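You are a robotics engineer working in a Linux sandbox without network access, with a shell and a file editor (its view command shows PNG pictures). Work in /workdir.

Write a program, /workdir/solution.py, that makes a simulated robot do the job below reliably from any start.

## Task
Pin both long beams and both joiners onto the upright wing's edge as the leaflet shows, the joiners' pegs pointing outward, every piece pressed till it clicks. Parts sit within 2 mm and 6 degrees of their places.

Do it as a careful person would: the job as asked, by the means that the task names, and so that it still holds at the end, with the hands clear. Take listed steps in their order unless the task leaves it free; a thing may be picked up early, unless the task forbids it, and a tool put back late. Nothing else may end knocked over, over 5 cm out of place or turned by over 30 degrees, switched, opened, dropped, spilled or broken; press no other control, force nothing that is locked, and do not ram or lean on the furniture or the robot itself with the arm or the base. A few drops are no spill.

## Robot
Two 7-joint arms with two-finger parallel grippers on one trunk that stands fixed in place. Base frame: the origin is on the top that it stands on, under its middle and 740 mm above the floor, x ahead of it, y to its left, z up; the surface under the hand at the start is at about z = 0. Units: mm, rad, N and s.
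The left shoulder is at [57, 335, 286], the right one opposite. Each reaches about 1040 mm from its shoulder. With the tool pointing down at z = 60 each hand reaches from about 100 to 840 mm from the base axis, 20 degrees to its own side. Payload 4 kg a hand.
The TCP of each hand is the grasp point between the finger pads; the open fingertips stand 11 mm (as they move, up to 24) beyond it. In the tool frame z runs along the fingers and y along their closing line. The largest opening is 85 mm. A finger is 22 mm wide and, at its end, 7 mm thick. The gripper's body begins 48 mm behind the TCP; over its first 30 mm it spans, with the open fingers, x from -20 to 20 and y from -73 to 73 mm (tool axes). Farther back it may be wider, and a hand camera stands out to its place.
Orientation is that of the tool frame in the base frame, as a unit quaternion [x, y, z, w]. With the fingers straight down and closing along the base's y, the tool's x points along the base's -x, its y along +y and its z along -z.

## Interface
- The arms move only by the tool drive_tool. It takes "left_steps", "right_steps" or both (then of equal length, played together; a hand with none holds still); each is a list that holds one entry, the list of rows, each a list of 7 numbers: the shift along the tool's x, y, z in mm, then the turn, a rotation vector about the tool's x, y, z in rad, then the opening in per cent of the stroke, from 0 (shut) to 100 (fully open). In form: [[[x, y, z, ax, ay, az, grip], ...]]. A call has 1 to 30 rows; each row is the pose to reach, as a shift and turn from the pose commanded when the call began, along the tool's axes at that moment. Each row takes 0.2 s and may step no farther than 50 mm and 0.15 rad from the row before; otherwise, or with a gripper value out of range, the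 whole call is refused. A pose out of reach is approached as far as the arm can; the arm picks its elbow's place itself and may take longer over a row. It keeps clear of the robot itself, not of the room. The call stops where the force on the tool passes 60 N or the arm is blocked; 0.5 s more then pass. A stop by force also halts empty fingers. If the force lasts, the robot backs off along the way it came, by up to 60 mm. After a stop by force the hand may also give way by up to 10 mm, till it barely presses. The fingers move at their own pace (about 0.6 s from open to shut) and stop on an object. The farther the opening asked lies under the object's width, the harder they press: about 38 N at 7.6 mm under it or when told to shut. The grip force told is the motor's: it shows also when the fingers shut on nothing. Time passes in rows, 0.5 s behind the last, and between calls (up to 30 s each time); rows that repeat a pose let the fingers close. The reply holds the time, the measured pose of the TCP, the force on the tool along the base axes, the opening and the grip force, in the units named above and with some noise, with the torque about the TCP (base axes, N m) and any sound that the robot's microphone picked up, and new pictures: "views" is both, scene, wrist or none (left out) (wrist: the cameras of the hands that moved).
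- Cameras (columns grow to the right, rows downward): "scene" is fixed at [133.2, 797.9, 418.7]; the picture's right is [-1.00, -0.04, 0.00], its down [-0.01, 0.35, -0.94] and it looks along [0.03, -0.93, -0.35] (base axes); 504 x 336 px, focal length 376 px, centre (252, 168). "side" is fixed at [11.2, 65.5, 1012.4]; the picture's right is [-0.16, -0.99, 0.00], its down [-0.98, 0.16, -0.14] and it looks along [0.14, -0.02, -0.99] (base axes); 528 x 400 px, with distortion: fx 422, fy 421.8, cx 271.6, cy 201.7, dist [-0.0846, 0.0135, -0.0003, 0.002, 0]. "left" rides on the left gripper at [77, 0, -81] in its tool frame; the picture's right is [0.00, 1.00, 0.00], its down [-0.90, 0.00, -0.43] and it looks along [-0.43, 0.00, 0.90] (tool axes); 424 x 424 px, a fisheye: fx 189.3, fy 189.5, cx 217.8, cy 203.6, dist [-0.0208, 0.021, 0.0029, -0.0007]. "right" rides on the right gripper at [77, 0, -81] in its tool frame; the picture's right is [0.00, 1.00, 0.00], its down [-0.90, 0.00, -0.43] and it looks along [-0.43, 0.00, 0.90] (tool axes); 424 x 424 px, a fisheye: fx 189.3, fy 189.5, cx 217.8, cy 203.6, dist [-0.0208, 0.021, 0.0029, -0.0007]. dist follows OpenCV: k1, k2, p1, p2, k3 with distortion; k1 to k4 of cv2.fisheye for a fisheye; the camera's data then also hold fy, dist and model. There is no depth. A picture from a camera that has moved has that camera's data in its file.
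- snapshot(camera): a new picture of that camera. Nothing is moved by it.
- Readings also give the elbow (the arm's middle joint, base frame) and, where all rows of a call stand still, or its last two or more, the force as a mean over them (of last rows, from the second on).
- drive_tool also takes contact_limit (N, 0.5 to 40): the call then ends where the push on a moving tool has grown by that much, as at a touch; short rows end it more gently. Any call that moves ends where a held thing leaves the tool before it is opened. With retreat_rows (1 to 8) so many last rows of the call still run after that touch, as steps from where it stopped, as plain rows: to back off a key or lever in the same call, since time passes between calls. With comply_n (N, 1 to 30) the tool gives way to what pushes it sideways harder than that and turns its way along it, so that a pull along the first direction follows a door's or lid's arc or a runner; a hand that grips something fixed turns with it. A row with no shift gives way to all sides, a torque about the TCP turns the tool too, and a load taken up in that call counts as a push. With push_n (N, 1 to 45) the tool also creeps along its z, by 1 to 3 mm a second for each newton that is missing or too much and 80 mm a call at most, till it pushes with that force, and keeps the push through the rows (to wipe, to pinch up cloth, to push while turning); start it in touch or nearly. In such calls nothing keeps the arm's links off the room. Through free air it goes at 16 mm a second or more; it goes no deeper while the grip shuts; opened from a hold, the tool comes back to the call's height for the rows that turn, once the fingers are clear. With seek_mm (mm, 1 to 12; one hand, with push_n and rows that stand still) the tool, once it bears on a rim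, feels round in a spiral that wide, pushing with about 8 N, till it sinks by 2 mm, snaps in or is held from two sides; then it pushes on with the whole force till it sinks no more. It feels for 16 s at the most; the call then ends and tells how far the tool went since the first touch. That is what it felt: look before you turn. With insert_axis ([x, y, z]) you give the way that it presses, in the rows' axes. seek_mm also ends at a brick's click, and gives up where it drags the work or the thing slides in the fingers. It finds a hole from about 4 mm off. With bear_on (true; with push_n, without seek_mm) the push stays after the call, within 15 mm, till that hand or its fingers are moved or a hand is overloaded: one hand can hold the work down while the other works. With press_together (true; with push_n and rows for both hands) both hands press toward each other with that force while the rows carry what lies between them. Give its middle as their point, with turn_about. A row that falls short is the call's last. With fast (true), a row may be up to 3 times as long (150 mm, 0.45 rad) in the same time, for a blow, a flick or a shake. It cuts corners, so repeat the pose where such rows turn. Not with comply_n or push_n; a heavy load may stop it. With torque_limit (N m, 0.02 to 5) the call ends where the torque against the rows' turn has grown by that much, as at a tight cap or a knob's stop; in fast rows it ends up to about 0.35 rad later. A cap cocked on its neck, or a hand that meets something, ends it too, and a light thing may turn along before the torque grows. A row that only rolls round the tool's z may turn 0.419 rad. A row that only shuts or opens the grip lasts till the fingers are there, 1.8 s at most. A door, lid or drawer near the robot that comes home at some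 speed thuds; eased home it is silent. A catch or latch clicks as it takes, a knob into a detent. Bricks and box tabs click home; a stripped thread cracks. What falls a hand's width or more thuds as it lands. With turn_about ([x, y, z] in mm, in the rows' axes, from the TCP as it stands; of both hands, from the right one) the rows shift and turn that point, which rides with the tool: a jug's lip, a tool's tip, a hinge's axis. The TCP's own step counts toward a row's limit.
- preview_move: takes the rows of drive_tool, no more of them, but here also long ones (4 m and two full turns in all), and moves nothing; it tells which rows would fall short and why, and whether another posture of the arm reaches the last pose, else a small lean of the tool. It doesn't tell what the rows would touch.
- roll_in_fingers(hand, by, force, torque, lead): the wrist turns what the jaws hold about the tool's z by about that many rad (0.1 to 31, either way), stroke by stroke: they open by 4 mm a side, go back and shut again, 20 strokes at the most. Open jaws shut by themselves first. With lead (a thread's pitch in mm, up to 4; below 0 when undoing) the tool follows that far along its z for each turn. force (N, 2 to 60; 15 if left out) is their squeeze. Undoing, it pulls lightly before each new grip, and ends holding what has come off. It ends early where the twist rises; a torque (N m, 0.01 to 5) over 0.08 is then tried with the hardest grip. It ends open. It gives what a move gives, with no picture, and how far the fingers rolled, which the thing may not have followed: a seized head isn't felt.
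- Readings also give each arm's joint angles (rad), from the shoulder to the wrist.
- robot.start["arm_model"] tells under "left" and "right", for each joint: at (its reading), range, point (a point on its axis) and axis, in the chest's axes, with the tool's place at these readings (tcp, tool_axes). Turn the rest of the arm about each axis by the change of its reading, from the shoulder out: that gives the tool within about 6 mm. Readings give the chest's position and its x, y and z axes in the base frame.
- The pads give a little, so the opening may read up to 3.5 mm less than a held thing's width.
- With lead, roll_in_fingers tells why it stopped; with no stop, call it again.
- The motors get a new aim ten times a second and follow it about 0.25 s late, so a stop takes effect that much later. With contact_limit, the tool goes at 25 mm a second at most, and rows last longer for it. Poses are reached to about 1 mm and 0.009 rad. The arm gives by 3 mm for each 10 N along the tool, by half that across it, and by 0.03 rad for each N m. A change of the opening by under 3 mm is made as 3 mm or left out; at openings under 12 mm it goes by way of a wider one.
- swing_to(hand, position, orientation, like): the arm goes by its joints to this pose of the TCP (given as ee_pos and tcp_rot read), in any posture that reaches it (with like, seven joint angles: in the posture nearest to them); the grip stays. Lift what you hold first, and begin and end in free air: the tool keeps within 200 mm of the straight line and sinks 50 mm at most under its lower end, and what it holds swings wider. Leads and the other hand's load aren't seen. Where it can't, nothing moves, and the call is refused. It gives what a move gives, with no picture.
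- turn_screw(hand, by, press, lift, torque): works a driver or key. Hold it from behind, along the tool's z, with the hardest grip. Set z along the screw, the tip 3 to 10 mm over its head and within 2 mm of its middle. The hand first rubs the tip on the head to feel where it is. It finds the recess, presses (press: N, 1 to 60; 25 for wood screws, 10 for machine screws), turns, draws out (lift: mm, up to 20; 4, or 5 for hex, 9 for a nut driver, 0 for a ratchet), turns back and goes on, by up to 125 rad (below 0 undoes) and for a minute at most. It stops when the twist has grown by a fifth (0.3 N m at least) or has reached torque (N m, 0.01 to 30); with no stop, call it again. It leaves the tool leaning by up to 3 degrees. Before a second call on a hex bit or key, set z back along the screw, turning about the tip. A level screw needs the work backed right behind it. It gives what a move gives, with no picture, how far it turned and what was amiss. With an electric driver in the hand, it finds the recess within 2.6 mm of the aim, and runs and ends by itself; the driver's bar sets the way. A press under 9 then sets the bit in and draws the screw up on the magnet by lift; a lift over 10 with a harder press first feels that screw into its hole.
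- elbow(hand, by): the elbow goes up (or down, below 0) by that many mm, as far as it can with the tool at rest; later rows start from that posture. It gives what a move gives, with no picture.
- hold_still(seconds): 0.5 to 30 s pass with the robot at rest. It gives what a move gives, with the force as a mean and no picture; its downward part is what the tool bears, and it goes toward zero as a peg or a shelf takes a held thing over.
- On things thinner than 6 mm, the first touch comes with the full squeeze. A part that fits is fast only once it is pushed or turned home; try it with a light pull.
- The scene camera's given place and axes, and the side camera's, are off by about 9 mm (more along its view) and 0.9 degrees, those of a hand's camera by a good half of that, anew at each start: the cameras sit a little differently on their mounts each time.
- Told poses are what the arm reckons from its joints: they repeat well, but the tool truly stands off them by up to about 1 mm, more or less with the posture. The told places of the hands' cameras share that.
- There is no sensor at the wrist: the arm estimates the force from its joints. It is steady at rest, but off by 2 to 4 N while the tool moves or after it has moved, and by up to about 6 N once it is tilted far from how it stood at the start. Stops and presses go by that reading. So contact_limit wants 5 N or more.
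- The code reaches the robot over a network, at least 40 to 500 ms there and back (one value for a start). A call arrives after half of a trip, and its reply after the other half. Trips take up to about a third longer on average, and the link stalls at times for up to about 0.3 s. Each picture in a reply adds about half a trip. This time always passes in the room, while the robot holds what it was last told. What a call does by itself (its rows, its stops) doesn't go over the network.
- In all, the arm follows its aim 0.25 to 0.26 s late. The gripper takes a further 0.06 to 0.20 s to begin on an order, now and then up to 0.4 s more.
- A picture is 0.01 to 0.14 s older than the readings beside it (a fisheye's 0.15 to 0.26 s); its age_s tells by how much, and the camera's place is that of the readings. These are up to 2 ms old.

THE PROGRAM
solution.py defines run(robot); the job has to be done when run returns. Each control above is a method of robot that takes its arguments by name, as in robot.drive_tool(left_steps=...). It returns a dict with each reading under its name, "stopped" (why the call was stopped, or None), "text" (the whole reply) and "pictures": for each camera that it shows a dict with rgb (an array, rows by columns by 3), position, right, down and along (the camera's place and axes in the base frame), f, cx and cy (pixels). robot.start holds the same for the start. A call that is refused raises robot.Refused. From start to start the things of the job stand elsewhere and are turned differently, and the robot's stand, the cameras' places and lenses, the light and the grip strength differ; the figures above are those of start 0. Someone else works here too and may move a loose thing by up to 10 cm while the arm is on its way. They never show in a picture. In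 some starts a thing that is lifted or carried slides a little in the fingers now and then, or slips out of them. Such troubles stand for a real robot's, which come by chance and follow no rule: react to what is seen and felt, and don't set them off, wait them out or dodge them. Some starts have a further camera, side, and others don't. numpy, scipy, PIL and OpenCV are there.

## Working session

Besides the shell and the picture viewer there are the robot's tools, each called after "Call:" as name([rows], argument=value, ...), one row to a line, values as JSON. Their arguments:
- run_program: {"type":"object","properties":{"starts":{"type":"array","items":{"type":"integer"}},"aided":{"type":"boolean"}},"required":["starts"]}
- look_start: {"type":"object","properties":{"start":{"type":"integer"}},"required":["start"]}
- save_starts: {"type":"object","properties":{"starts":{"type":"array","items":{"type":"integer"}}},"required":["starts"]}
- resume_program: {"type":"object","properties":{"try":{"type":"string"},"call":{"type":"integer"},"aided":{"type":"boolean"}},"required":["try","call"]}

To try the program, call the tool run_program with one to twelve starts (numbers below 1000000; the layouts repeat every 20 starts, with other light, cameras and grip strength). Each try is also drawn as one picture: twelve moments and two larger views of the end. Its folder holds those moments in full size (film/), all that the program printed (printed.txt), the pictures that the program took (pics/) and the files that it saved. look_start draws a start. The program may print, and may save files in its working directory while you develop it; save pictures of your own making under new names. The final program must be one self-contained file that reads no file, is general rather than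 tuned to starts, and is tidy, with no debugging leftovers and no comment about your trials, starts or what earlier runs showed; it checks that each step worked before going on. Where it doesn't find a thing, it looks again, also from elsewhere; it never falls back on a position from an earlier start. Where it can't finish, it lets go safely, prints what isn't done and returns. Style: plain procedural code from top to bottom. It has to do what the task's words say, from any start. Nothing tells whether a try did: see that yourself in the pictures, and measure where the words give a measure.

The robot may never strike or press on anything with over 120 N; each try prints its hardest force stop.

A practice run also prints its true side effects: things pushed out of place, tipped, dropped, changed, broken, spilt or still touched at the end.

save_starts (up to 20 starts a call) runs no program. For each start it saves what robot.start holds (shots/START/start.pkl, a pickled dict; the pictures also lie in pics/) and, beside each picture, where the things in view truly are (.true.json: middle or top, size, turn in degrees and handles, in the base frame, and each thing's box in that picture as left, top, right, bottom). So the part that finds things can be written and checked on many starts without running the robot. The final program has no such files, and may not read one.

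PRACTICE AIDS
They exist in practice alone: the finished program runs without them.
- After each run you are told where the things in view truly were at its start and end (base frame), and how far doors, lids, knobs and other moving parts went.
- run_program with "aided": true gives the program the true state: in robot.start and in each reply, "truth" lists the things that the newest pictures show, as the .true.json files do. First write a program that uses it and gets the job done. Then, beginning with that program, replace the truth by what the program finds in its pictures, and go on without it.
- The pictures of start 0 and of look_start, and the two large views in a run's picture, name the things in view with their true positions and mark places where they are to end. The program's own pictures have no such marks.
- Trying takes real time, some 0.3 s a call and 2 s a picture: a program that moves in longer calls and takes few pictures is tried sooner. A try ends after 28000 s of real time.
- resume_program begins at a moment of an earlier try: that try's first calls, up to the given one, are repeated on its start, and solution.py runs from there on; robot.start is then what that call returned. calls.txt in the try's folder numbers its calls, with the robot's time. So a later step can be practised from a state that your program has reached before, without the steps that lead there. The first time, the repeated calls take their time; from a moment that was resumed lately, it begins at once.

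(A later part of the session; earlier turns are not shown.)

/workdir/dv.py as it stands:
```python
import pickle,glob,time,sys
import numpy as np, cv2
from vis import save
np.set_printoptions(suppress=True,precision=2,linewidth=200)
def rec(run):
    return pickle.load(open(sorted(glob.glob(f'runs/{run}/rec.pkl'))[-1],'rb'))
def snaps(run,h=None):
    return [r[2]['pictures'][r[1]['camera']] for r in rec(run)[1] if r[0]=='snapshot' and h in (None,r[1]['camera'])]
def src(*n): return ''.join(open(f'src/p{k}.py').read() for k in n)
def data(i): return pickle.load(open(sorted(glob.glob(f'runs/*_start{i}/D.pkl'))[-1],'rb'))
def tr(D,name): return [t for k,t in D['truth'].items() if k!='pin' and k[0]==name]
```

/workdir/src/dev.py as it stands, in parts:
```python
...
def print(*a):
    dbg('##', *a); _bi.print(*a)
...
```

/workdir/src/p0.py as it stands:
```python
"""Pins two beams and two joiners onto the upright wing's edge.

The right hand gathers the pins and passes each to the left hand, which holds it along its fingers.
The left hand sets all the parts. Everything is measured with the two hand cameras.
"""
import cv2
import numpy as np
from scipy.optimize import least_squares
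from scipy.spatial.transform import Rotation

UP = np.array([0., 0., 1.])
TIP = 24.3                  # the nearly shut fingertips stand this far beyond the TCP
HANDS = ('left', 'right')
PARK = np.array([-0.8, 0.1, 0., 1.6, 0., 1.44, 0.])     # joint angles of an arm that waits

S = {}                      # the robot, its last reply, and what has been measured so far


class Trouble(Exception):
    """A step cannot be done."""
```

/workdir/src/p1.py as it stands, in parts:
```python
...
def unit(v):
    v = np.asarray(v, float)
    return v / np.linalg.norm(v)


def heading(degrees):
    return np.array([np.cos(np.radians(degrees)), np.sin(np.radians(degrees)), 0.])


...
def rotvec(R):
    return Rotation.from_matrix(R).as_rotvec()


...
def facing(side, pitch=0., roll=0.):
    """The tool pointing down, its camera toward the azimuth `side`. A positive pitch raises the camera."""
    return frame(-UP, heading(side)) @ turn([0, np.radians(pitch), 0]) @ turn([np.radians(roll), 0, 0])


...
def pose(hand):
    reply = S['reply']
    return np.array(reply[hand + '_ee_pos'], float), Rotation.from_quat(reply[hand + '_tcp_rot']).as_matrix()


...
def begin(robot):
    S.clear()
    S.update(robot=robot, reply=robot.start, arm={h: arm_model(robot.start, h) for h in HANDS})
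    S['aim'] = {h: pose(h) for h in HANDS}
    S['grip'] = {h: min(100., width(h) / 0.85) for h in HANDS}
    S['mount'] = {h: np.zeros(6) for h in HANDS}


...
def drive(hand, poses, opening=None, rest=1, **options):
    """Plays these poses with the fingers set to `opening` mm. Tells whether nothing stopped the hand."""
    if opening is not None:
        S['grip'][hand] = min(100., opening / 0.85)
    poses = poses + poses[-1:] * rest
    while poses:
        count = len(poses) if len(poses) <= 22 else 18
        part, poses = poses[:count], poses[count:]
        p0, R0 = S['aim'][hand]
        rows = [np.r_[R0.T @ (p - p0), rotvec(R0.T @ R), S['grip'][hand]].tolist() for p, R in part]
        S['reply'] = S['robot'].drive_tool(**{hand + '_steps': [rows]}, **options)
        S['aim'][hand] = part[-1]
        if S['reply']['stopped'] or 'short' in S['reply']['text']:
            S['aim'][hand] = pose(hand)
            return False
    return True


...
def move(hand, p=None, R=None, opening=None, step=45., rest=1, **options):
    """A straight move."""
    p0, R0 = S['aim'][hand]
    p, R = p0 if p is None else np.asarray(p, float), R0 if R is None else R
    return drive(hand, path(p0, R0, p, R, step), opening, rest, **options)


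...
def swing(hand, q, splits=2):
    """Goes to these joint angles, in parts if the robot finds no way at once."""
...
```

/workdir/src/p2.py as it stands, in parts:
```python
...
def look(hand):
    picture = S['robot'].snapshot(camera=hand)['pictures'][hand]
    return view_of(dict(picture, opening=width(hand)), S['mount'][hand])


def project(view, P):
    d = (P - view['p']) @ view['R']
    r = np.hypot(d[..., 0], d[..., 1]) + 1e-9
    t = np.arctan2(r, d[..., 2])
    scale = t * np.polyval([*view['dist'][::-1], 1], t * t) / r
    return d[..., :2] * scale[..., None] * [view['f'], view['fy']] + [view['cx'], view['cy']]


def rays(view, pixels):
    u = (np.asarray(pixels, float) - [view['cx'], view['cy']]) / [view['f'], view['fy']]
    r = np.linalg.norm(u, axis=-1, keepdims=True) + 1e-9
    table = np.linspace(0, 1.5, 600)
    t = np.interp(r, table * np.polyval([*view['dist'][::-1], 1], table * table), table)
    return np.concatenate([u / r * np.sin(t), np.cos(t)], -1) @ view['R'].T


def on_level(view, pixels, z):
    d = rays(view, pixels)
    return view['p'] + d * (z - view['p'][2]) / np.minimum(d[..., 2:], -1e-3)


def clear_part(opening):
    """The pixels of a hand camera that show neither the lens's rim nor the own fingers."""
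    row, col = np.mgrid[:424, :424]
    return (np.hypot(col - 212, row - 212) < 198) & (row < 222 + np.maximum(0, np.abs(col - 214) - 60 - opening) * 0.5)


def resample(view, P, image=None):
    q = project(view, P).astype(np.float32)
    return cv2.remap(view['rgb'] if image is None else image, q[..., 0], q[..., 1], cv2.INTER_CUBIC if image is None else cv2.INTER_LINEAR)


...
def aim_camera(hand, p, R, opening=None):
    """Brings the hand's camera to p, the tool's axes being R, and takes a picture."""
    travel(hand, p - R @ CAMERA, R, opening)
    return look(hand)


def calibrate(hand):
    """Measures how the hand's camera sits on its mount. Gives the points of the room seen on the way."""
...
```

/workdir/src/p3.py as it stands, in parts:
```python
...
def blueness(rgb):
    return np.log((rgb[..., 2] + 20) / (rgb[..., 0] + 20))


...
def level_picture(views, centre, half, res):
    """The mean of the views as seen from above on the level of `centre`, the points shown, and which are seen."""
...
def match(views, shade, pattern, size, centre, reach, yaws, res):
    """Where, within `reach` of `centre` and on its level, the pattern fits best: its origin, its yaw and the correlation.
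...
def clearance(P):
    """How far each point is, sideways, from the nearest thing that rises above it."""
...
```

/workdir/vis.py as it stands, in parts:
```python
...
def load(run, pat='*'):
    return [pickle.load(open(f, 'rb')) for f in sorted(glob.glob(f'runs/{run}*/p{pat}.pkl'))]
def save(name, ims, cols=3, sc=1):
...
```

View /workdir/tmp/a.png

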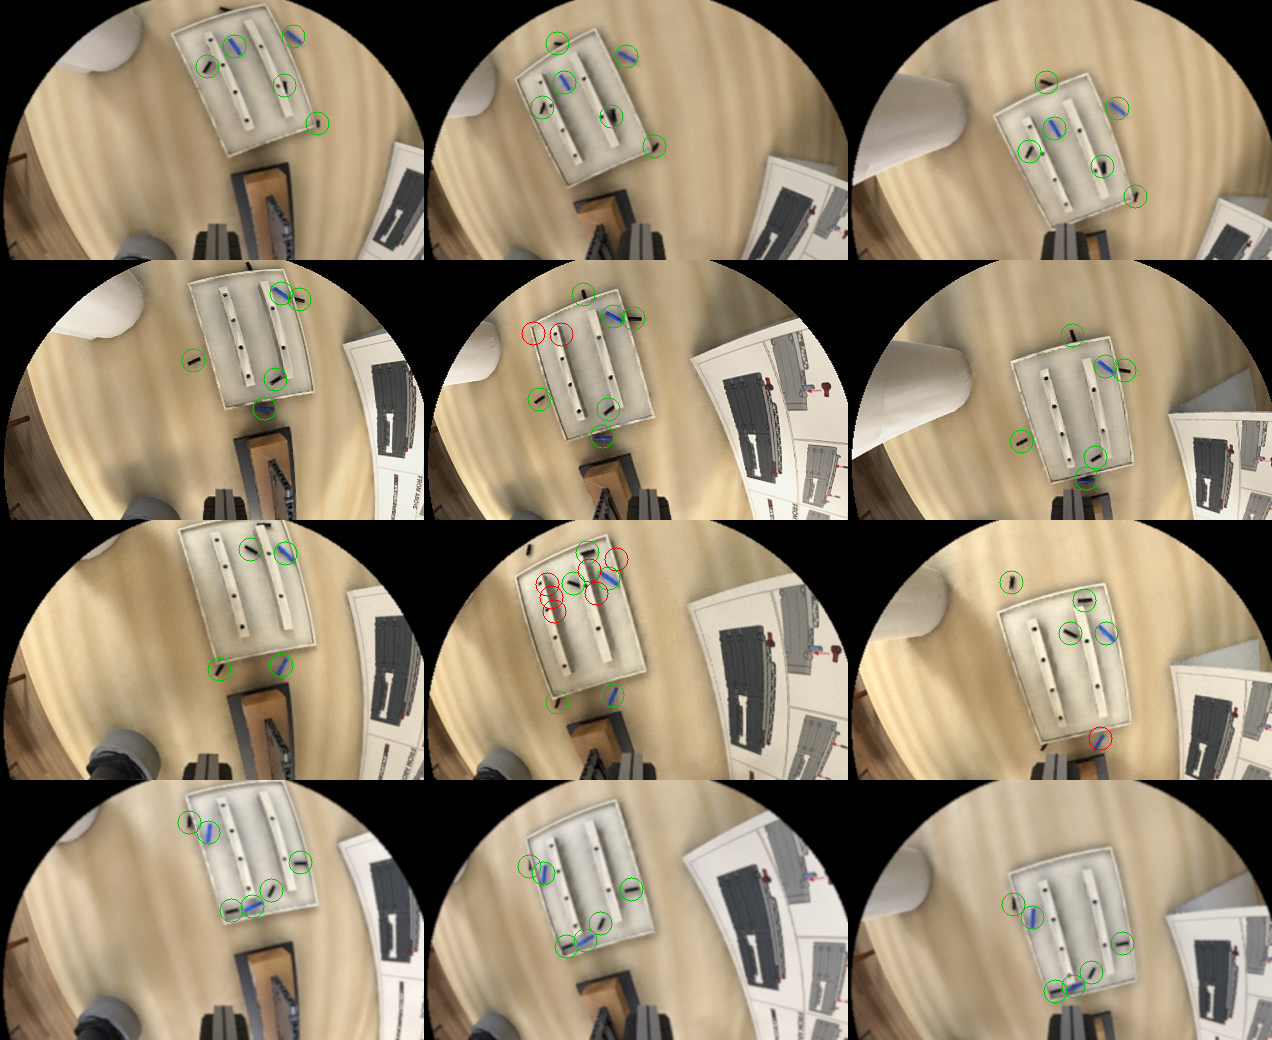

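```bash
cd /workdir && cat > src/p4.py <<'E'


# ---------------------------------------------------------------- seeing pins

LENGTH = {'long': 24., 'short': 16.}
RADIUS = 2.4
PIXELS = np.dstack(np.meshgrid(np.arange(424), np.arange(424)))


def pin_shade(view, distance):
    """Two pictures in one: how much less red than the ground around it each pixel is, and how blue."""
    rgb = view['rgb'].astype(np.float32)
    span = 2 * int(5.5 * view['f'] / distance) + 3
    around = cv2.morphologyEx(cv2.GaussianBlur(rgb[..., 0] + 5, (0, 0), 0.8), cv2.MORPH_CLOSE,
                              cv2.getStructuringElement(cv2.MORPH_ELLIPSE, (span, span)))
    return np.dstack([1 - (rgb[..., 0] + 5) / around, blueness(rgb)])


def spot_pins(view):
    """What may be pins lying within sight: for each its contrast, its kind and its rough place."""
    shade = pin_shade(view, view['p'][2])
    P = on_level(view, PIXELS, 5.)
    area = np.abs(np.cross(np.gradient(P, axis=0), np.gradient(P, axis=1))[..., 2])
    sight = clear_part(view['opening']) & (np.linalg.norm(P - view['p'], axis=-1) < 1.45 * view['p'][2])
    spots = []
    for kind, coloured in (('long', shade[..., 1] > 0.4), ('short', shade[..., 1] <= 0.25)):
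        count, labels = cv2.connectedComponents(((shade[..., 0] > 0.42) & coloured & sight).astype(np.uint8))
        for label in range(1, count):
            blob = labels == label
            if 25 < area[blob].sum() < 400:
                middle = P[blob].mean(0)
                line = middle + np.linspace(0, 1, 150)[:, None] * (view['p'] - middle)
                if clearance(line[line[:, 2] > 12]).min() > -1.5:
                    spots.append((np.percentile(shade[blob][:, 0], 75), kind, middle))
    return spots


def beside_axis(view, d, middle, axis):
    """For rays d from the camera: how far they pass beside the axis, where along it, and the cosine between them."""
    normal = np.cross(d, axis)
    sine2 = (normal ** 2).sum(-1)
    offset = view['p'] - middle
    return normal @ offset / np.sqrt(sine2), (offset @ axis - (d @ offset) * (d @ axis)) / sine2, d @ axis


def fit_cylinder(views, shades, length, middle, axis, firmness):
    """Fits the outline of a pin, starting from this middle and axis, which weigh as much as `firmness` says.

    Gives the middle, the axis and the correlation with the pictures."""
    patches = []
    for view, shade in zip(views, shades):
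        d = rays(view, PIXELS)
        across, along, _ = beside_axis(view, d, middle, axis)
        inside = (np.abs(across) < 6) & (np.abs(along) < length / 2 + 4) & clear_part(view['opening'])
        patches.append((view, d[inside], shade[inside]))
    if min(len(d) for _, d, _ in patches) < 100:
        return middle, axis, 0.

    def drawn(x):
        outlines = []
        for view, d, _ in patches:
            across, along, cosine = beside_axis(view, d, middle + x[:3], unit(axis + x[3:] / 10))
            end = (length / 2 - np.abs(along)) * np.sqrt(1 - cosine ** 2) + np.abs(cosine) * np.sqrt(np.maximum(RADIUS ** 2 - across ** 2, 0))
            outlines.append(expit((RADIUS - np.abs(across)) / 0.35) * expit(end / 0.35))
        return np.concatenate(outlines)

    seen = np.concatenate([shade for _, _, shade in patches])
    x = least_squares(lambda x: np.r_[drawn(x) - seen, x * firmness], np.zeros(6), loss='soft_l1', f_scale=0.25, diff_step=None).x
    return middle + x[:3], unit(axis + x[3:] / 10), np.corrcoef(drawn(x), seen)[0, 1]


def pin_cover(shade, kind):
    """How much of each pixel a pin of this kind covers."""
    colour = np.clip((shade[..., 1] + 0.2) / 0.4 if kind == 'long' else (0.7 - shade[..., 1]) / 0.4, 0, 1)
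    return np.clip((shade[..., 0] - 0.1) / 0.65, 0, 1) * colour


def fit_pin(views, kind, near):
    """The pin of this kind that lies near that place: its middle, its axis and how well it fits."""
    covers = [pin_cover(pin_shade(view, np.linalg.norm(view['p'] - near)), kind) for view in views]
    marked = [dict(view, rgb=np.dstack([cover] * 3)) for view, cover in zip(views, covers)]
    middle, yaw, _ = match(marked, lambda m: m[..., 0], bar(LENGTH[kind], 4.8, 3), (15, 6), near, 9, np.arange(0, 180, 10), 0.5)
    axis = heading(yaw)
    for _ in range(2):
        middle, axis, score = fit_cylinder(views, covers, LENGTH[kind], middle, axis, 0.02)
    return middle, axis, score
E
sed -i 's/^from scipy.spatial.transform import Rotation/from scipy.spatial.transform import Rotation\nfrom scipy.special import expit/' src/p0.py
cat > t2.py <<'E'
from dv import *
exec(src(0,1,2,3,4))
pl=pickle.load(open('tmp/pl.pkl','rb'))
fits={}
for i in range(10):
    D=data(i); S['place']=pl[i]; t0=time.time()
    T=np.array([t['centre'] for t in D['truth']['pin']])
    tp=[];fp=[]
    for v in D['over']:
        for s,k,p in spot_pins(v):
            d=np.linalg.norm((T-p)[:,:2],axis=1)
            (tp if d.min()<6 and D['truth']['pin'][d.argmin()]['name'].startswith(k) else fp).append(s)
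    print(i,len(tp),np.sort(tp)[:4],np.sort(fp)[::-1][:4])
    for t,vs in D['pins']:
        k=t['name'].split()[0]
        m,a,s=fit_pin(vs,k,np.array(t['centre'])*[1,1,0]+[2,-2,5.])
        fits.setdefault(i,[]).append((k,m,a,s))
        print('   ',k[0],(m-t['centre']).round(1),'z%.1f el %.0f s %.2f'%(m[2],np.degrees(np.arcsin(a[2])),s),end='')
    print(' %.1f'%(time.time()-t0))
pickle.dump(fits,open('tmp/fits.pkl','wb'))
E
python t2.py
```

```text
0 17 [0.52 0.55 0.6  0.64] []
    l [ 0.8  0.3 -0.1] z7.9 el 1 s 0.98    l [ 0.3  0.7 -0.7] z2.3 el -3 s 0.97    s [ 1.7  0.5 -1.2] z6.8 el 4 s 0.97    s [ 1.4  0.1 -0.3] z2.7 el -5 s 0.93    s [-0.5 -0.1  3. ] z11.0 el -12 s 0.83    s [ 0.7  1.3 -0.4] z6.6 el -59 s 0.90 1.3
1 17 [0.59 0.6  0.72 0.73] [0.67 0.55 0.47 0.47]
    l [-0.7 -1.1 -1.5] z1.5 el -27 s 0.88    l [-0.1 -0.8  1.3] z9.3 el -4 s 0.98    s [-0.  -0.6 -0.8] z2.2 el -4 s 0.97    s [-0.4 -1.1  2.4] z5.4 el -8 s 0.85    s [ 0.3 -1.3  1.9] z4.9 el -7 s 0.96    s [ 0.  -0.8  2.2] z10.2 el 17 s 0.94 1.4
2 13 [0.57 0.62 0.66 0.67] [0.59 0.49 0.47 0.46]
    l [-1.8 -0.4 -1.8] z1.2 el 2 s 0.98    l [-1.1 -1.4 -0.6] z7.4 el 2 s 0.99    s [-0.4 -1.3 -1. ] z2.0 el -2 s 0.97    s [-0.6 -1.2  0.6] z8.6 el -9 s 0.96    s [-1.1 -1.8 -0.6] z7.4 el -13 s 0.94    s [-1.2 -0.7 -0.9] z2.1 el 6 s 0.94 1.2
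3 18 [0.54 0.58 0.6  0.6 ] []
    l [ 0.1 -1.1 -3.4] z4.6 el -6 s 0.96    l [ 0.3 -1.4  0.5] z8.5 el -4 s 0.98    s [ 1.1 -0.7  2.1] z5.1 el -2 s 0.90    s [-0.3 -0.6  1.9] z9.9 el -0 s 0.97    s [-0.7 -0.7 -0.5] z7.5 el 5 s 0.96    s [ 1.1 -1.1 -0.6] z7.4 el 2 s 0.97 1.3
4 18 [0.69 0.7  0.7  0.71] [0.49 0.48 0.48 0.47]
    l [-1.6  0.5 -1.5] z6.5 el -5 s 0.99    l [-0.8  0.2  0. ] z8.0 el 0 s 0.96    s [-0.6 -0.5 -1.4] z6.6 el 7 s 0.98    s [-2.6  0.1  2.7] z10.7 el -0 s 0.91    s [-0.4  0.1 -1.4] z6.6 el 1 s 0.97    s [-2.1 -0.4  0. ] z3.0 el -16 s 0.85 1.3
5 18 [0.66 0.67 0.69 0.7 ] [0.51 0.5  0.48 0.47]
    l [-0.5  0.9 -3.4] z-0.4 el 4 s 0.98    l [ 0.   0.5 -1.5] z6.5 el 2 s 0.99    s [ 0.2  0.6 -2. ] z6.0 el -1 s 0.98    s [-0.2 -0.1 -2.9] z0.1 el 6 s 0.96    s [-0.   0.7 -2.5] z0.5 el 3 s 0.95    s [ 0.   0.5 -1.8] z1.2 el 7 s 0.96 1.3
6 14 [0.7  0.71 0.72 0.74] [0.77 0.6  0.47 0.47]
    l [-0.1 -0.9  2.4] z5.4 el -3 s 0.97    l [ 0.7 -0.9 -0.2] z2.8 el 15 s 0.97    s [ 0.2 -1.   1.2] z9.2 el -1 s 0.95    s [-0.9 -0.7  2.8] z5.8 el 10 s 0.97    s [-0.3 -1.1  0.3] z8.3 el 4 s 0.92    s [-0.2 -0.8 -0.3] z7.7 el -1 s 0.92 1.2
7 17 [0.57 0.59 0.61 0.63] [0.47]
    l [ 0.2  0.8 -1.4] z6.6 el 5 s 0.97    l [-0.6  1.4 -0. ] z8.0 el -1 s 0.95    s [ -1.8   2.6 -18.6] z-15.6 el 11 s 0.98    s [ 0.8  1.  -0.3] z2.7 el 29 s 0.97    s [-0.3  0.4 -1.9] z6.1 el 5 s 0.96    s [-12.2  19.3 -21.2] z-13.2 el 50 s 0.61 1.4
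8 15 [0.55 0.6  0.62 0.64] [0.47 0.46 0.46 0.46]
    l [ 0.4 -1.  -1.8] z6.2 el -1 s 0.94    l [ 1.2 -1.4 -1.8] z8.2 el 23 s 0.92    s [ 0.4 -0.3 -0.7] z7.3 el 3 s 0.84    s [ 1.3 -0.7 -0.4] z2.6 el 1 s 0.96    s [0.8 0.1 0.6] z3.6 el -7 s 0.98    s [ 1.8 -0.5 -0.4] z7.6 el -4 s 0.97 1.6
9 16 [0.59 0.62 0.62 0.71] [0.45 0.44]
    l [-0.1 -0.3  1.1] z4.1 el 14 s 0.97    l [-0.5  0.2 -1. ] z2.0 el -1 s 0.97    s [-0.2 -0.1 -0.9] z7.1 el 8 s 0.98    s [-0.8  0.6  0.4] z8.4 el 22 s 0.97    s [-0.4  0.5 -2.1] z0.9 el 5 s 0.97    s [-0.8 -0.2  0.8] z3.8 el -14 s 0.91 1.3
```

```bash
cd /workdir && cat > t2.py <<'E'
from dv import *
exec(src(0,1,2,3,4))
for i in (3,5,6):
    st,R=rec(f'016_start{i}')
    out=[]
    for a,b in zip(R[:-1],R[1:]):
        if b[0]=='snapshot' and a[0]=='drive_tool':
            h=b[1]['camera']; pic=b[2]['pictures'][h]
            out.append((round(b[2]['time']-a[2]['time'],2),pic.get('age_s'),round(np.linalg.norm(np.subtract(a[2][h+'_ee_pos'],b[2][h+'_ee_pos'])),1),round(1e3*np.linalg.norm(np.subtract(a[2][h+'_tcp_rot'],b[2][h+'_tcp_rot'])))))
    print(i,[tuple(map(float,o)) for o in out[-14:]])
print(b[2]['text']); print({k:v for k,v in pic.items() if k!='rgb'})
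fits=pickle.load(open('tmp/fits.pkl','rb'))
ims=[]
for i,j in ((3,0),(3,3),(6,0),(6,3),(7,2),(7,3),(9,3),(1,0)):
    D=data(i); t,vs=D['pins'][j]; k,m,a,s=fits[i][j]
    for v in vs:
        c=np.array(t['centre'],float)
        im=level_picture([v],c,(18,18),0.1)[0].copy()
        for e in (-1,1):
            q=project(v,m+e*a*LENGTH[k]/2); P=on_level(v,q,c[2])-c
            cv2.circle(im,(int(180+P[1]*10),int(180+P[0]*10)),4,(255,0,0),-1)
        cv2.line(im,(180,0),(180,360),(0,255,0)); cv2.line(im,(0,180),(360,180),(0,255,0))
        ims.append(im)
save('tmp/a.png',ims,8,0.5)
E
python t2.py
```

```text
Traceback (most recent call last):
  File "/workdir/t2.py", line 9, in <module>
    out.append((round(b[2]['time']-a[2]['time'],2),pic.get('age_s'),round(np.linalg.norm(np.subtract(a[2][h+'_ee_pos'],b[2][h+'_ee_pos'])),1),round(1e3*np.linalg.norm(np.subtract(a[2][h+'_tcp_rot'],b[2][h+'_tcp_rot'])))))
                      ~~~~^^^^^^^^
KeyError: 'time'
```

```bash
cd /workdir && cat > t2.py <<'E'
from dv import *
exec(src(0,1,2,3,4))
for i in (3,5,6):
    st,R=rec(f'016_start{i}')
    out=[]
    for a,b in zip(R[:-1],R[1:]):
        if b[0]=='snapshot' and a[0]=='drive_tool':
            h=b[1]['camera']; pic=b[2]['pictures'][h]
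            Q=Rotation.from_quat(a[2][h+'_tcp_rot']).as_matrix()
            out.append((Q.T@(pic['position']-a[2][h+'_ee_pos'])).round(1))
    print(i,np.array(out[-14:]).T)
print(b[2].keys(),b[2]['text']); print({k:v for k,v in pic.items() if k!='rgb'})
fits=pickle.load(open('tmp/fits.pkl','rb'))
ims=[]
for i,j in ((3,0),(3,3),(6,0),(6,3),(7,2),(7,3),(9,3),(1,0)):
    D=data(i); t,vs=D['pins'][j]; k,m,a,s=fits[i][j]
    for v in vs:
        c=np.array(t['centre'],float)
        im=level_picture([v],c,(18,18),0.1)[0].copy()
        for e in (-1,1):
            q=project(v,m+e*a*LENGTH[k]/2); P=on_level(v,q,c[2])-c
            cv2.circle(im,(int(180+P[1]*10),int(180+P[0]*10)),4,(255,0,0),-1)
        cv2.line(im,(180,0),(180,360),(0,255,0)); cv2.line(im,(0,180),(360,180),(0,255,0))
        ims.append(im)
save('tmp/a.png',ims,8,0.5)
E
python t2.py
```

```text
3 [[ 76.1  76.3  77.6  77.4  76.6  76.6  76.5  76.8  77.4  77.7  77.7  77.7  77.   76.7]
 [  0.6   1.   -0.5  -0.9   1.    0.1   0.7   0.8  -0.4  -1.2  -0.3  -0.4   0.8   0.5]
 [-81.6 -81.4 -81.5 -81.  -81.4 -81.  -81.7 -81.3 -81.4 -81.3 -81.5 -81.3 -81.  -81.2]]
5 [[ 76.7  76.6  76.9  76.8  76.3  76.7  76.6  77.   76.8  76.4  76.7  76.5  76.4  76.6]
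 [ -1.5  -0.9  -1.   -1.4  -1.   -1.3  -1.2  -1.8  -0.6  -1.2  -1.1  -1.8  -1.   -1.9]
 [-81.1 -81.1 -81.4 -81.  -81.3 -80.9 -81.5 -81.3 -81.3 -80.9 -81.5 -81.3 -81.6 -81.3]]
6 [[ 76.6  76.8  77.1  77.1  77.8  77.5  76.8  76.5  76.6  76.8  77.5  77.8  76.4  76.6]
 [  0.6   1.1   1.2   0.3  -0.7  -0.8   0.7   0.8   0.9   0.4  -0.4  -0.7   0.7   0.8]
 [-81.3 -82.  -81.2 -81.3 -81.3 -81.2 -81.6 -81.7 -81.5 -81.6 -81.2 -81.  -81.4 -81.2]]
dict_keys(['stopped', 'text', 'time', 'left_ee_pos', 'left_tcp_rot', 'left_wrist_force', 'left_wrist_torque', 'left_gripper_width', 'left_gripper_force', 'left_joint angles', 'left_elbow', 'right_ee_pos', 'right_tcp_rot', 'right_wrist_force', 'right_wrist_torque', 'right_gripper_width', 'right_gripper_force', 'right_joint angles', 'right_elbow', "right joints allow a turn about the tool's z of", 'chest position', 'chest axes', 'truth', 'pictures']) time: 141.1
left_ee_pos: [307.6, 583.4, 354.3]
left_tcp_rot: [0.922, 0.388, 0.002, -0.001]
left_wrist_force: [2.3, 0.8, -0.5]
left_wrist_torque: [0.04, 0.09, 0.03]
left_gripper_width: 30.0
left_gripper_force: 0.0
left_joint angles: [-0.744, 0.096, 0.066, 1.604, -0.007, 1.438, 0.014]
left_elbow: [87.0, 362.1, 705.2]
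right_ee_pos: [222.4, 261.7, 149.7]
right_tcp_rot: [0.784, 0.621, 0.001, -0.001]
right_wrist_force: [0.6, 0.0, 0.8]
right_wrist_torque: [0.02, 0.32, -0.11]
right_gripper_width: 0.0
right_gripper_force: 25.8
right_joint angles: [1.08, 0.913, -0.524, 1.044, 0.426, 1.281, -0.206]
right_elbow: [222.0, -41.0, 545.9]
right joints allow a turn about the tool's z of: [3.491, -3.491]
chest position: [0.1, -0.0, 285.8]
chest axes: [[1.0, 0.0, 0.0], [0.0, 1.0, 0.0], [0.0, 0.0, 1.0]]
{'position': array([240.7, 335.8, 130.6]), 'right': array([ 0.97, -0.23, -0.  ]), 'down': array([-0.21, -0.88,  0.43]), 'along': array([-0.1 , -0.42, -0.9 ]), 'f': 189.3, 'cx': 217.8, 'cy': 203.6, 'fy': 189.5, 'dist': array([-0.02,  0.02,  0.  , -0.  ]), 'model': 'fisheye', 'age_s': 0.182}
```

```bash
cd /workdir && cat > t3.py <<'E'
from dv import *
exec(src(0,1,2,3,4))
for i in (3,5,6):
    st,R=rec(f'016_start{i}')
    out=[]
    for a,b in zip(R[:-1],R[1:]):
        if b[0]=='snapshot' and a[0]=='drive_tool' and 'time' in b[2]:
            h=b[1]['camera']; pic=b[2]['pictures'][h]
            Q=Rotation.from_quat(b[2][h+'_tcp_rot']).as_matrix()
            out.append(np.r_[Q.T@(pic['position']-b[2][h+'_ee_pos']),np.subtract(b[2][h+'_ee_pos'],a[2][h+'_ee_pos']),b[2]['time']-a[2]['time']].round(1))
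        elif b[0]=='snapshot' and 'time' not in b[2]: x=b
    print(i,np.array(out[-14:]).T)
print(x[2].keys(),x[2]['text'])
E
python t3.py
```

```text
3 []
5 []
6 []
dict_keys(['stopped', 'text', 'taken', 'truth', 'pictures']) taken
```

View /workdir/tmp/a.png

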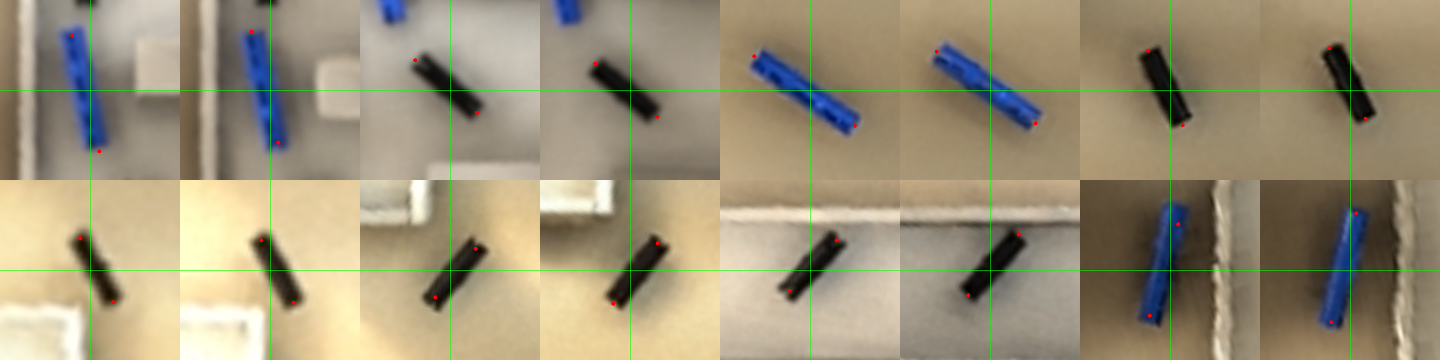

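```bash
cd /workdir && cat > ex11.py <<'E'


def run(robot):
    begin(robot)
    for h in HANDS: move(h, pose(h)[0] * [1, 1, 0] + [0, 0, 400])
    swing('left', PARK); h = 'right'
    swing(h, np.array([0.7, .2, 0, 1.6, 0, 1.34, -1.5]))
    calibrate(h)
    c = np.array([t for t in robot.start['truth'] if t['name'] == 'pin tray'][0]['centre']) * [1, 1, 0]
    R = facing(75); V = []
    aim_camera(h, c + [0, 0, 230], R, 0)
    for s in (-22, 22, -22, 22):
        vs = [aim_camera(h, c + R[:, 1] * s + [0, 0, 130], R)]
        for k in range(3): vs.append(look(h))
        for k in range(4):
            S['reply'] = robot.hold_still(seconds=0.5); vs.append(look(h))
        V.append(vs)
    import pickle; pickle.dump((c, V), open('V.pkl', 'wb'))
E
cat src/p0.py src/p1.py src/p2.py ex11.py src/dev.py > solution.py
```

```text
(no output)
```

Call:
run_program(starts=[3,6], aided=true)

```text
start 3: the program ran to its end; ended at 83 s after 75 calls; force stops 0; side effects: none; picture: runs/017_start3/film.png
truly, at the start (base frame, mm): long pin middle [248.0, 108.0, 8.0], turned -67.0 degrees; long pin middle [223.0, 205.0, 8.0], turned -21.0 degrees; short pin middle [206.0, 228.0, 3.0], turned 143.0 degrees; short pin middle [273.0, 121.0, 8.0], turned -18.0 degrees; short pin middle [223.0, 108.0, 8.0], turned 68.0 degrees; short pin middle [317.0, 149.0, 8.0], turned -92.0 degrees; long beam middle [275.0, -307.0, 16.0], turned -93.0 degrees; long beam middle [315.0, -309.0, 16.0], turned -93.0 degrees; joiner middle [240.0, -271.0, 16.0], turned -93.0 degrees; joiner middle [237.0, -341.0, 16.0], turned -93.0 degrees; wing leaflet middle [534.0, 0.0, 133.0], turned -73.0 degrees; upright wing middle [250.0, -60.0, 58.0], turned -90.0 degrees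; pin tray middle [270.0, 180.0, 10.0], turned -90.0 degrees; beam tray middle [279.0, -307.0, 7.0], turned -93.0 degrees; slotted holder middle [250.0, -60.0, 19.0], turned -90.0 degrees
truly, at the end (base frame, mm): long pin middle [248.0, 108.0, 8.0], turned -67.0 degrees; long pin middle [223.0, 205.0, 8.0], turned -21.0 degrees; short pin middle [206.0, 228.0, 3.0], turned 143.0 degrees; short pin middle [273.0, 121.0, 8.0], turned -18.0 degrees; short pin middle [223.0, 108.0, 8.0], turned 68.0 degrees; short pin middle [317.0, 149.0, 8.0], turned -92.0 degrees; long beam middle [275.0, -307.0, 16.0], turned -93.0 degrees; long beam middle [315.0, -309.0, 16.0], turned -93.0 degrees; joiner middle [240.0, -271.0, 16.0], turned -93.0 degrees; joiner middle [237.0, -341.0, 16.0], turned -93.0 degrees; pin tray middle [270.0, 180.0, 10.0], turned -90.0 degrees; upright wing middle [250.0, -60.0, 58.0], turned -90.0 degrees; slotted holder middle [250.0, -60.0, 19.0], turned -90.0 degrees; wing leaflet middle [534.0, 0.0, 133.0], turned -73.0 degrees; beam tray middle [279.0, -307.0, 7.0], turned -93.0 degrees

start 6: the program ran to its end; ended at 75 s after 75 calls; force stops 0; side effects: none; picture: runs/017_start6/film.png
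truly, at the start (base frame, mm): long pin middle [364.0, 314.0, 3.0], turned 156.0 degrees; long pin middle [222.0, 184.0, 3.0], turned -79.0 degrees; long beam middle [277.0, -210.0, 16.0], turned -90.0 degrees; long beam middle [317.0, -210.0, 16.0], turned -90.0 degrees; joiner middle [240.0, -176.0, 16.0], turned -90.0 degrees; joiner middle [240.0, -246.0, 16.0], turned -90.0 degrees; wing leaflet middle [547.0, -11.0, 133.0], turned -86.0 degrees; pin tray middle [270.0, 280.0, 10.0], turned -90.0 degrees; upright wing middle [250.0, 40.0, 58.0], turned -90.0 degrees; slotted holder middle [250.0, 40.0, 19.0], turned -90.0 degrees; beam tray middle [280.0, -210.0, 7.0], turned -90.0 degrees
truly, at the end (base frame, mm): long pin middle [364.0, 314.0, 3.0], turned 156.0 degrees; long pin middle [222.0, 184.0, 3.0], turned -79.0 degrees; short pin middle [219.0, 257.0, 8.0], turned 32.0 degrees; short pin middle [275.0, 211.0, 8.0], turned -16.0 degrees; short pin middle [219.0, 342.0, 8.0], turned 164.0 degrees; long beam middle [277.0, -210.0, 16.0], turned -90.0 degrees; long beam middle [317.0, -210.0, 16.0], turned -90.0 degrees; joiner middle [240.0, -176.0, 16.0], turned -90.0 degrees; joiner middle [240.0, -246.0, 16.0], turned -90.0 degrees; pin tray middle [270.0, 280.0, 10.0], turned -90.0 degrees; upright wing middle [250.0, 40.0, 58.0], turned -90.0 degrees; slotted holder middle [250.0, 40.0, 19.0], turned -90.0 degrees; wing leaflet middle [547.0, -11.0, 133.0], turned -86.0 degrees; beam tray middle [280.0, -210.0, 7.0], turned -90.0 degrees
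```

```bash
cd /workdir && cat > t3.py <<'E'
from dv import *
exec(src(0,1,2,3,4))
for i in (3,6):
    c,V=pickle.load(open(f'runs/017_start{i}/V.pkl','rb'))
    for vs in V:
        print(i,'age',vs[0]['age_s'])
        print('  dp ',np.array([v['p']-vs[-1]['p'] for v in vs]).T.round(1).tolist())
        print('  dR ',[round(1e3*np.linalg.norm(rotvec(v['R']@vs[-1]['R'].T)),1) for v in vs])
        m=[match([v],darkness,rack_holes,(61,29),c+[0,0,19.],3,[-90],.1)[0]-c for v in vs]
        print('  seen',np.array(m)[:,:2].T.round(1).tolist())
E
python t3.py | sed 's/np.float64//g'
```

```text
3 age 0.208
  dp  [[-0.2, -0.1, 0.0, 0.0, 0.0, -0.0, 0.0, 0.0], [-0.0, -0.0, 0.0, 0.1, 0.0, 0.0, -0.0, 0.0], [-0.2, 0.0, 0.1, 0.1, 0.0, 0.0, 0.0, 0.0]]
  dR  [(0.6), (0.1), (0.2), (0.2), (0.0), (0.1), (0.1), (0.0)]
  seen [[0.9, 0.7, 0.7, 0.7, 0.7, 0.7, 0.7, 0.7], [-0.7, -0.6, -0.7, -0.7, -0.8, -0.8, -0.8, -0.8]]
3 age 0.211
  dp  [[-0.1, 0.0, 0.0, 0.0, 0.0, 0.0, -0.1, 0.0], [0.1, 0.1, 0.0, 0.0, -0.0, 0.0, -0.0, 0.0], [0.1, 0.1, 0.1, 0.0, 0.0, 0.0, 0.0, 0.0]]
  dR  [(0.4), (0.2), (0.1), (0.0), (0.1), (0.1), (0.1), (0.0)]
  seen [[0.2, 0.8, 0.7, 0.7, 0.7, 0.7, 0.6, 0.7], [-1.0, -1.0, -1.1, -1.1, -1.1, -1.1, -1.1, -1.1]]
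3 age 0.207
  dp  [[-0.1, 0.1, -0.0, -0.0, -0.0, 0.0, 0.0, 0.0], [0.0, 0.0, 0.0, 0.0, 0.0, 0.0, 0.0, 0.0], [0.2, 0.1, -0.0, -0.1, 0.0, 0.0, -0.1, 0.0]]
  dR  [(0.4), (0.3), (0.2), (0.1), (0.1), (0.0), (0.0), (0.0)]
  seen [[1.1, 1.0, 0.7, 0.8, 0.8, 0.8, 0.8, 0.8], [-0.8, -0.8, -0.8, -0.8, -0.8, -0.8, -0.8, -0.8]]
3 age 0.224
  dp  [[0.2, -0.1, 0.0, 0.0, 0.0, -0.0, 0.0, 0.0], [-0.0, -0.0, 0.0, -0.1, 0.0, 0.0, 0.0, 0.0], [0.1, 0.1, 0.1, 0.1, 0.1, 0.1, 0.0, 0.0]]
  dR  [(0.5), (0.3), (0.2), (0.1), (0.0), (0.1), (0.0), (0.0)]
  seen [[0.3, 0.4, 0.7, 0.6, 0.6, 0.6, 0.6, 0.6], [-0.9, -0.9, -0.9, -1.0, -0.9, -0.9, -0.9, -0.9]]
6 age 0.184
  dp  [[-0.2, -0.1, -0.1, 0.0, 0.0, 0.0, 0.0, 0.0], [0.1, 0.1, 0.0, 0.0, 0.1, 0.1, 0.1, 0.0], [-0.3, -0.2, -0.2, -0.1, 0.0, 0.0, 0.0, 0.0]]
  dR  [(0.6), (0.4), (0.3), (0.1), (0.0), (0.1), (0.0), (0.0)]
  seen [[-0.5, -0.3, -0.4, -0.4, -0.6, -0.5, -0.5, -0.5], [-1.4, -1.3, -1.4, -1.3, -1.3, -1.3, -1.3, -1.4]]
6 age 0.193
  dp  [[0.4, 0.2, 0.1, -0.0, 0.0, 0.0, 0.0, 0.0], [-0.1, -0.1, -0.1, 0.0, 0.0, 0.0, 0.0, 0.0], [-0.1, -0.0, -0.0, -0.0, 0.0, 0.0, -0.0, 0.0]]
  dR  [(0.7), (0.3), (0.1), (0.1), (0.0), (0.0), (0.0), (0.0)]
  seen [[-0.5, -0.6, -0.5, -0.4, -0.3, -0.3, -0.3, -0.3], [-1.5, -1.5, -1.6, -1.6, -1.6, -1.6, -1.6, -1.6]]
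6 age 0.175
  dp  [[-0.5, -0.3, -0.1, -0.1, 0.0, 0.0, -0.0, 0.0], [0.0, 0.0, 0.0, -0.0, 0.0, 0.0, 0.0, 0.0], [0.0, 0.0, 0.1, 0.1, 0.0, 0.0, 0.0, 0.0]]
  dR  [(0.7), (0.4), (0.0), (0.1), (0.0), (0.0), (0.1), (0.0)]
  seen [[-0.3, -0.1, -0.3, -0.4, -0.5, -0.5, -0.5, -0.5], [-1.1, -1.1, -1.0, -1.0, -1.1, -1.0, -1.1, -1.0]]
6 age 0.184
  dp  [[0.5, 0.2, 0.1, -0.0, 0.0, 0.0, 0.0, 0.0], [-0.2, -0.1, -0.1, -0.1, 0.0, 0.0, 0.0, 0.0], [-0.1, -0.1, -0.0, -0.0, 0.0, 0.0, 0.0, 0.0]]
  dR  [(0.7), (0.4), (0.2), (0.1), (0.0), (0.0), (0.0), (0.0)]
  seen [[-0.5, -0.8, -0.8, -0.6, -0.5, -0.5, -0.5, -0.5], [-1.9, -1.6, -1.7, -1.7, -1.7, -1.7, -1.7, -1.7]]
```

```bash
cd /workdir && cat > t2.py <<'E'
from dv import *
exec(src(0,1,2,3,4))
fits=pickle.load(open('tmp/fits.pkl','rb'))
ims=[]
for i in range(10):
    D=data(i)
    for j,(t,vs) in enumerate(D['pins']):
        k,m,a,s=fits[i][j]
        if k!='long': continue
        if a@heading(t['yaw']-90)<0: a=-a
        row=[];res=[]
        for v in vs:
            sh=pin_shade(v,125); cov=pin_cover(sh,k)
            m1,a1,s=fit_cylinder([v],[cov],24,m,a,0.1)
            n=unit(np.cross(a1,v['p']-m1))
            al=np.arange(-14,14.01,.1); ac=np.arange(-5,5.01,.1)
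            P=m1+al[None,:,None]*a1+ac[:,None,None]*n
            row.append(resample(v,P)); C=resample(v,P,sh[...,0].copy()); 
            prof=C[(np.abs(ac)>2.4)&(np.abs(ac)<3.8)].sum(0)*.1
            bump=lambda s0:(lambda g:prof@(g-g.mean()*0))(np.exp(-(al-s0)**2/2/.8**2)/.8-np.exp(-(al-s0)**2/2/1.6**2)/1.6)*.1
            res.append((bump(-4),bump(4)))
            pl=np.full((60,len(al),3),255,np.uint8); cv2.polylines(pl,[np.c_[np.arange(len(al)),59-prof*40].astype(np.int32)],False,(0,0,0)); pl[:,[100,180]]=(255,0,0); row.append(pl)
        print(i,j,np.array(res).ravel())
        ims.append(np.vstack([row[0],row[1],row[3]]))
save('tmp/a.png',ims,5)
E
python t2.py
```

```text
0 0 [0.17 0.   0.1  0.  ]
0 1 [0.11 0.05 0.08 0.05]
1 0 [ 0.   -0.07 -0.06 -0.03]
1 1 [0.03 0.13 0.04 0.08]
2 0 [0.02 0.13 0.04 0.15]
2 1 [0.08 0.01 0.06 0.02]
3 0 [0.02 0.06 0.04 0.13]
3 1 [-0.01  0.05  0.03  0.07]
4 0 [0.03 0.11 0.01 0.06]
4 1 [-0.09  0.15  0.02  0.12]
5 0 [0.   0.07 0.11 0.07]
5 1 [ 0.13  0.03  0.15 -0.01]
6 0 [ 0.11 -0.    0.13  0.02]
6 1 [ 0.13 -0.04  0.06 -0.01]
7 0 [0.14 0.05 0.06 0.  ]
7 1 [-0.07  0.14 -0.03  0.01]
8 0 [-0.1   0.08  0.05  0.13]
8 1 [0.14 0.08 0.08 0.08]
9 0 [ 0.07 -0.02  0.07 -0.01]
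9 1 [ 0.11  0.04  0.13 -0.03]
```

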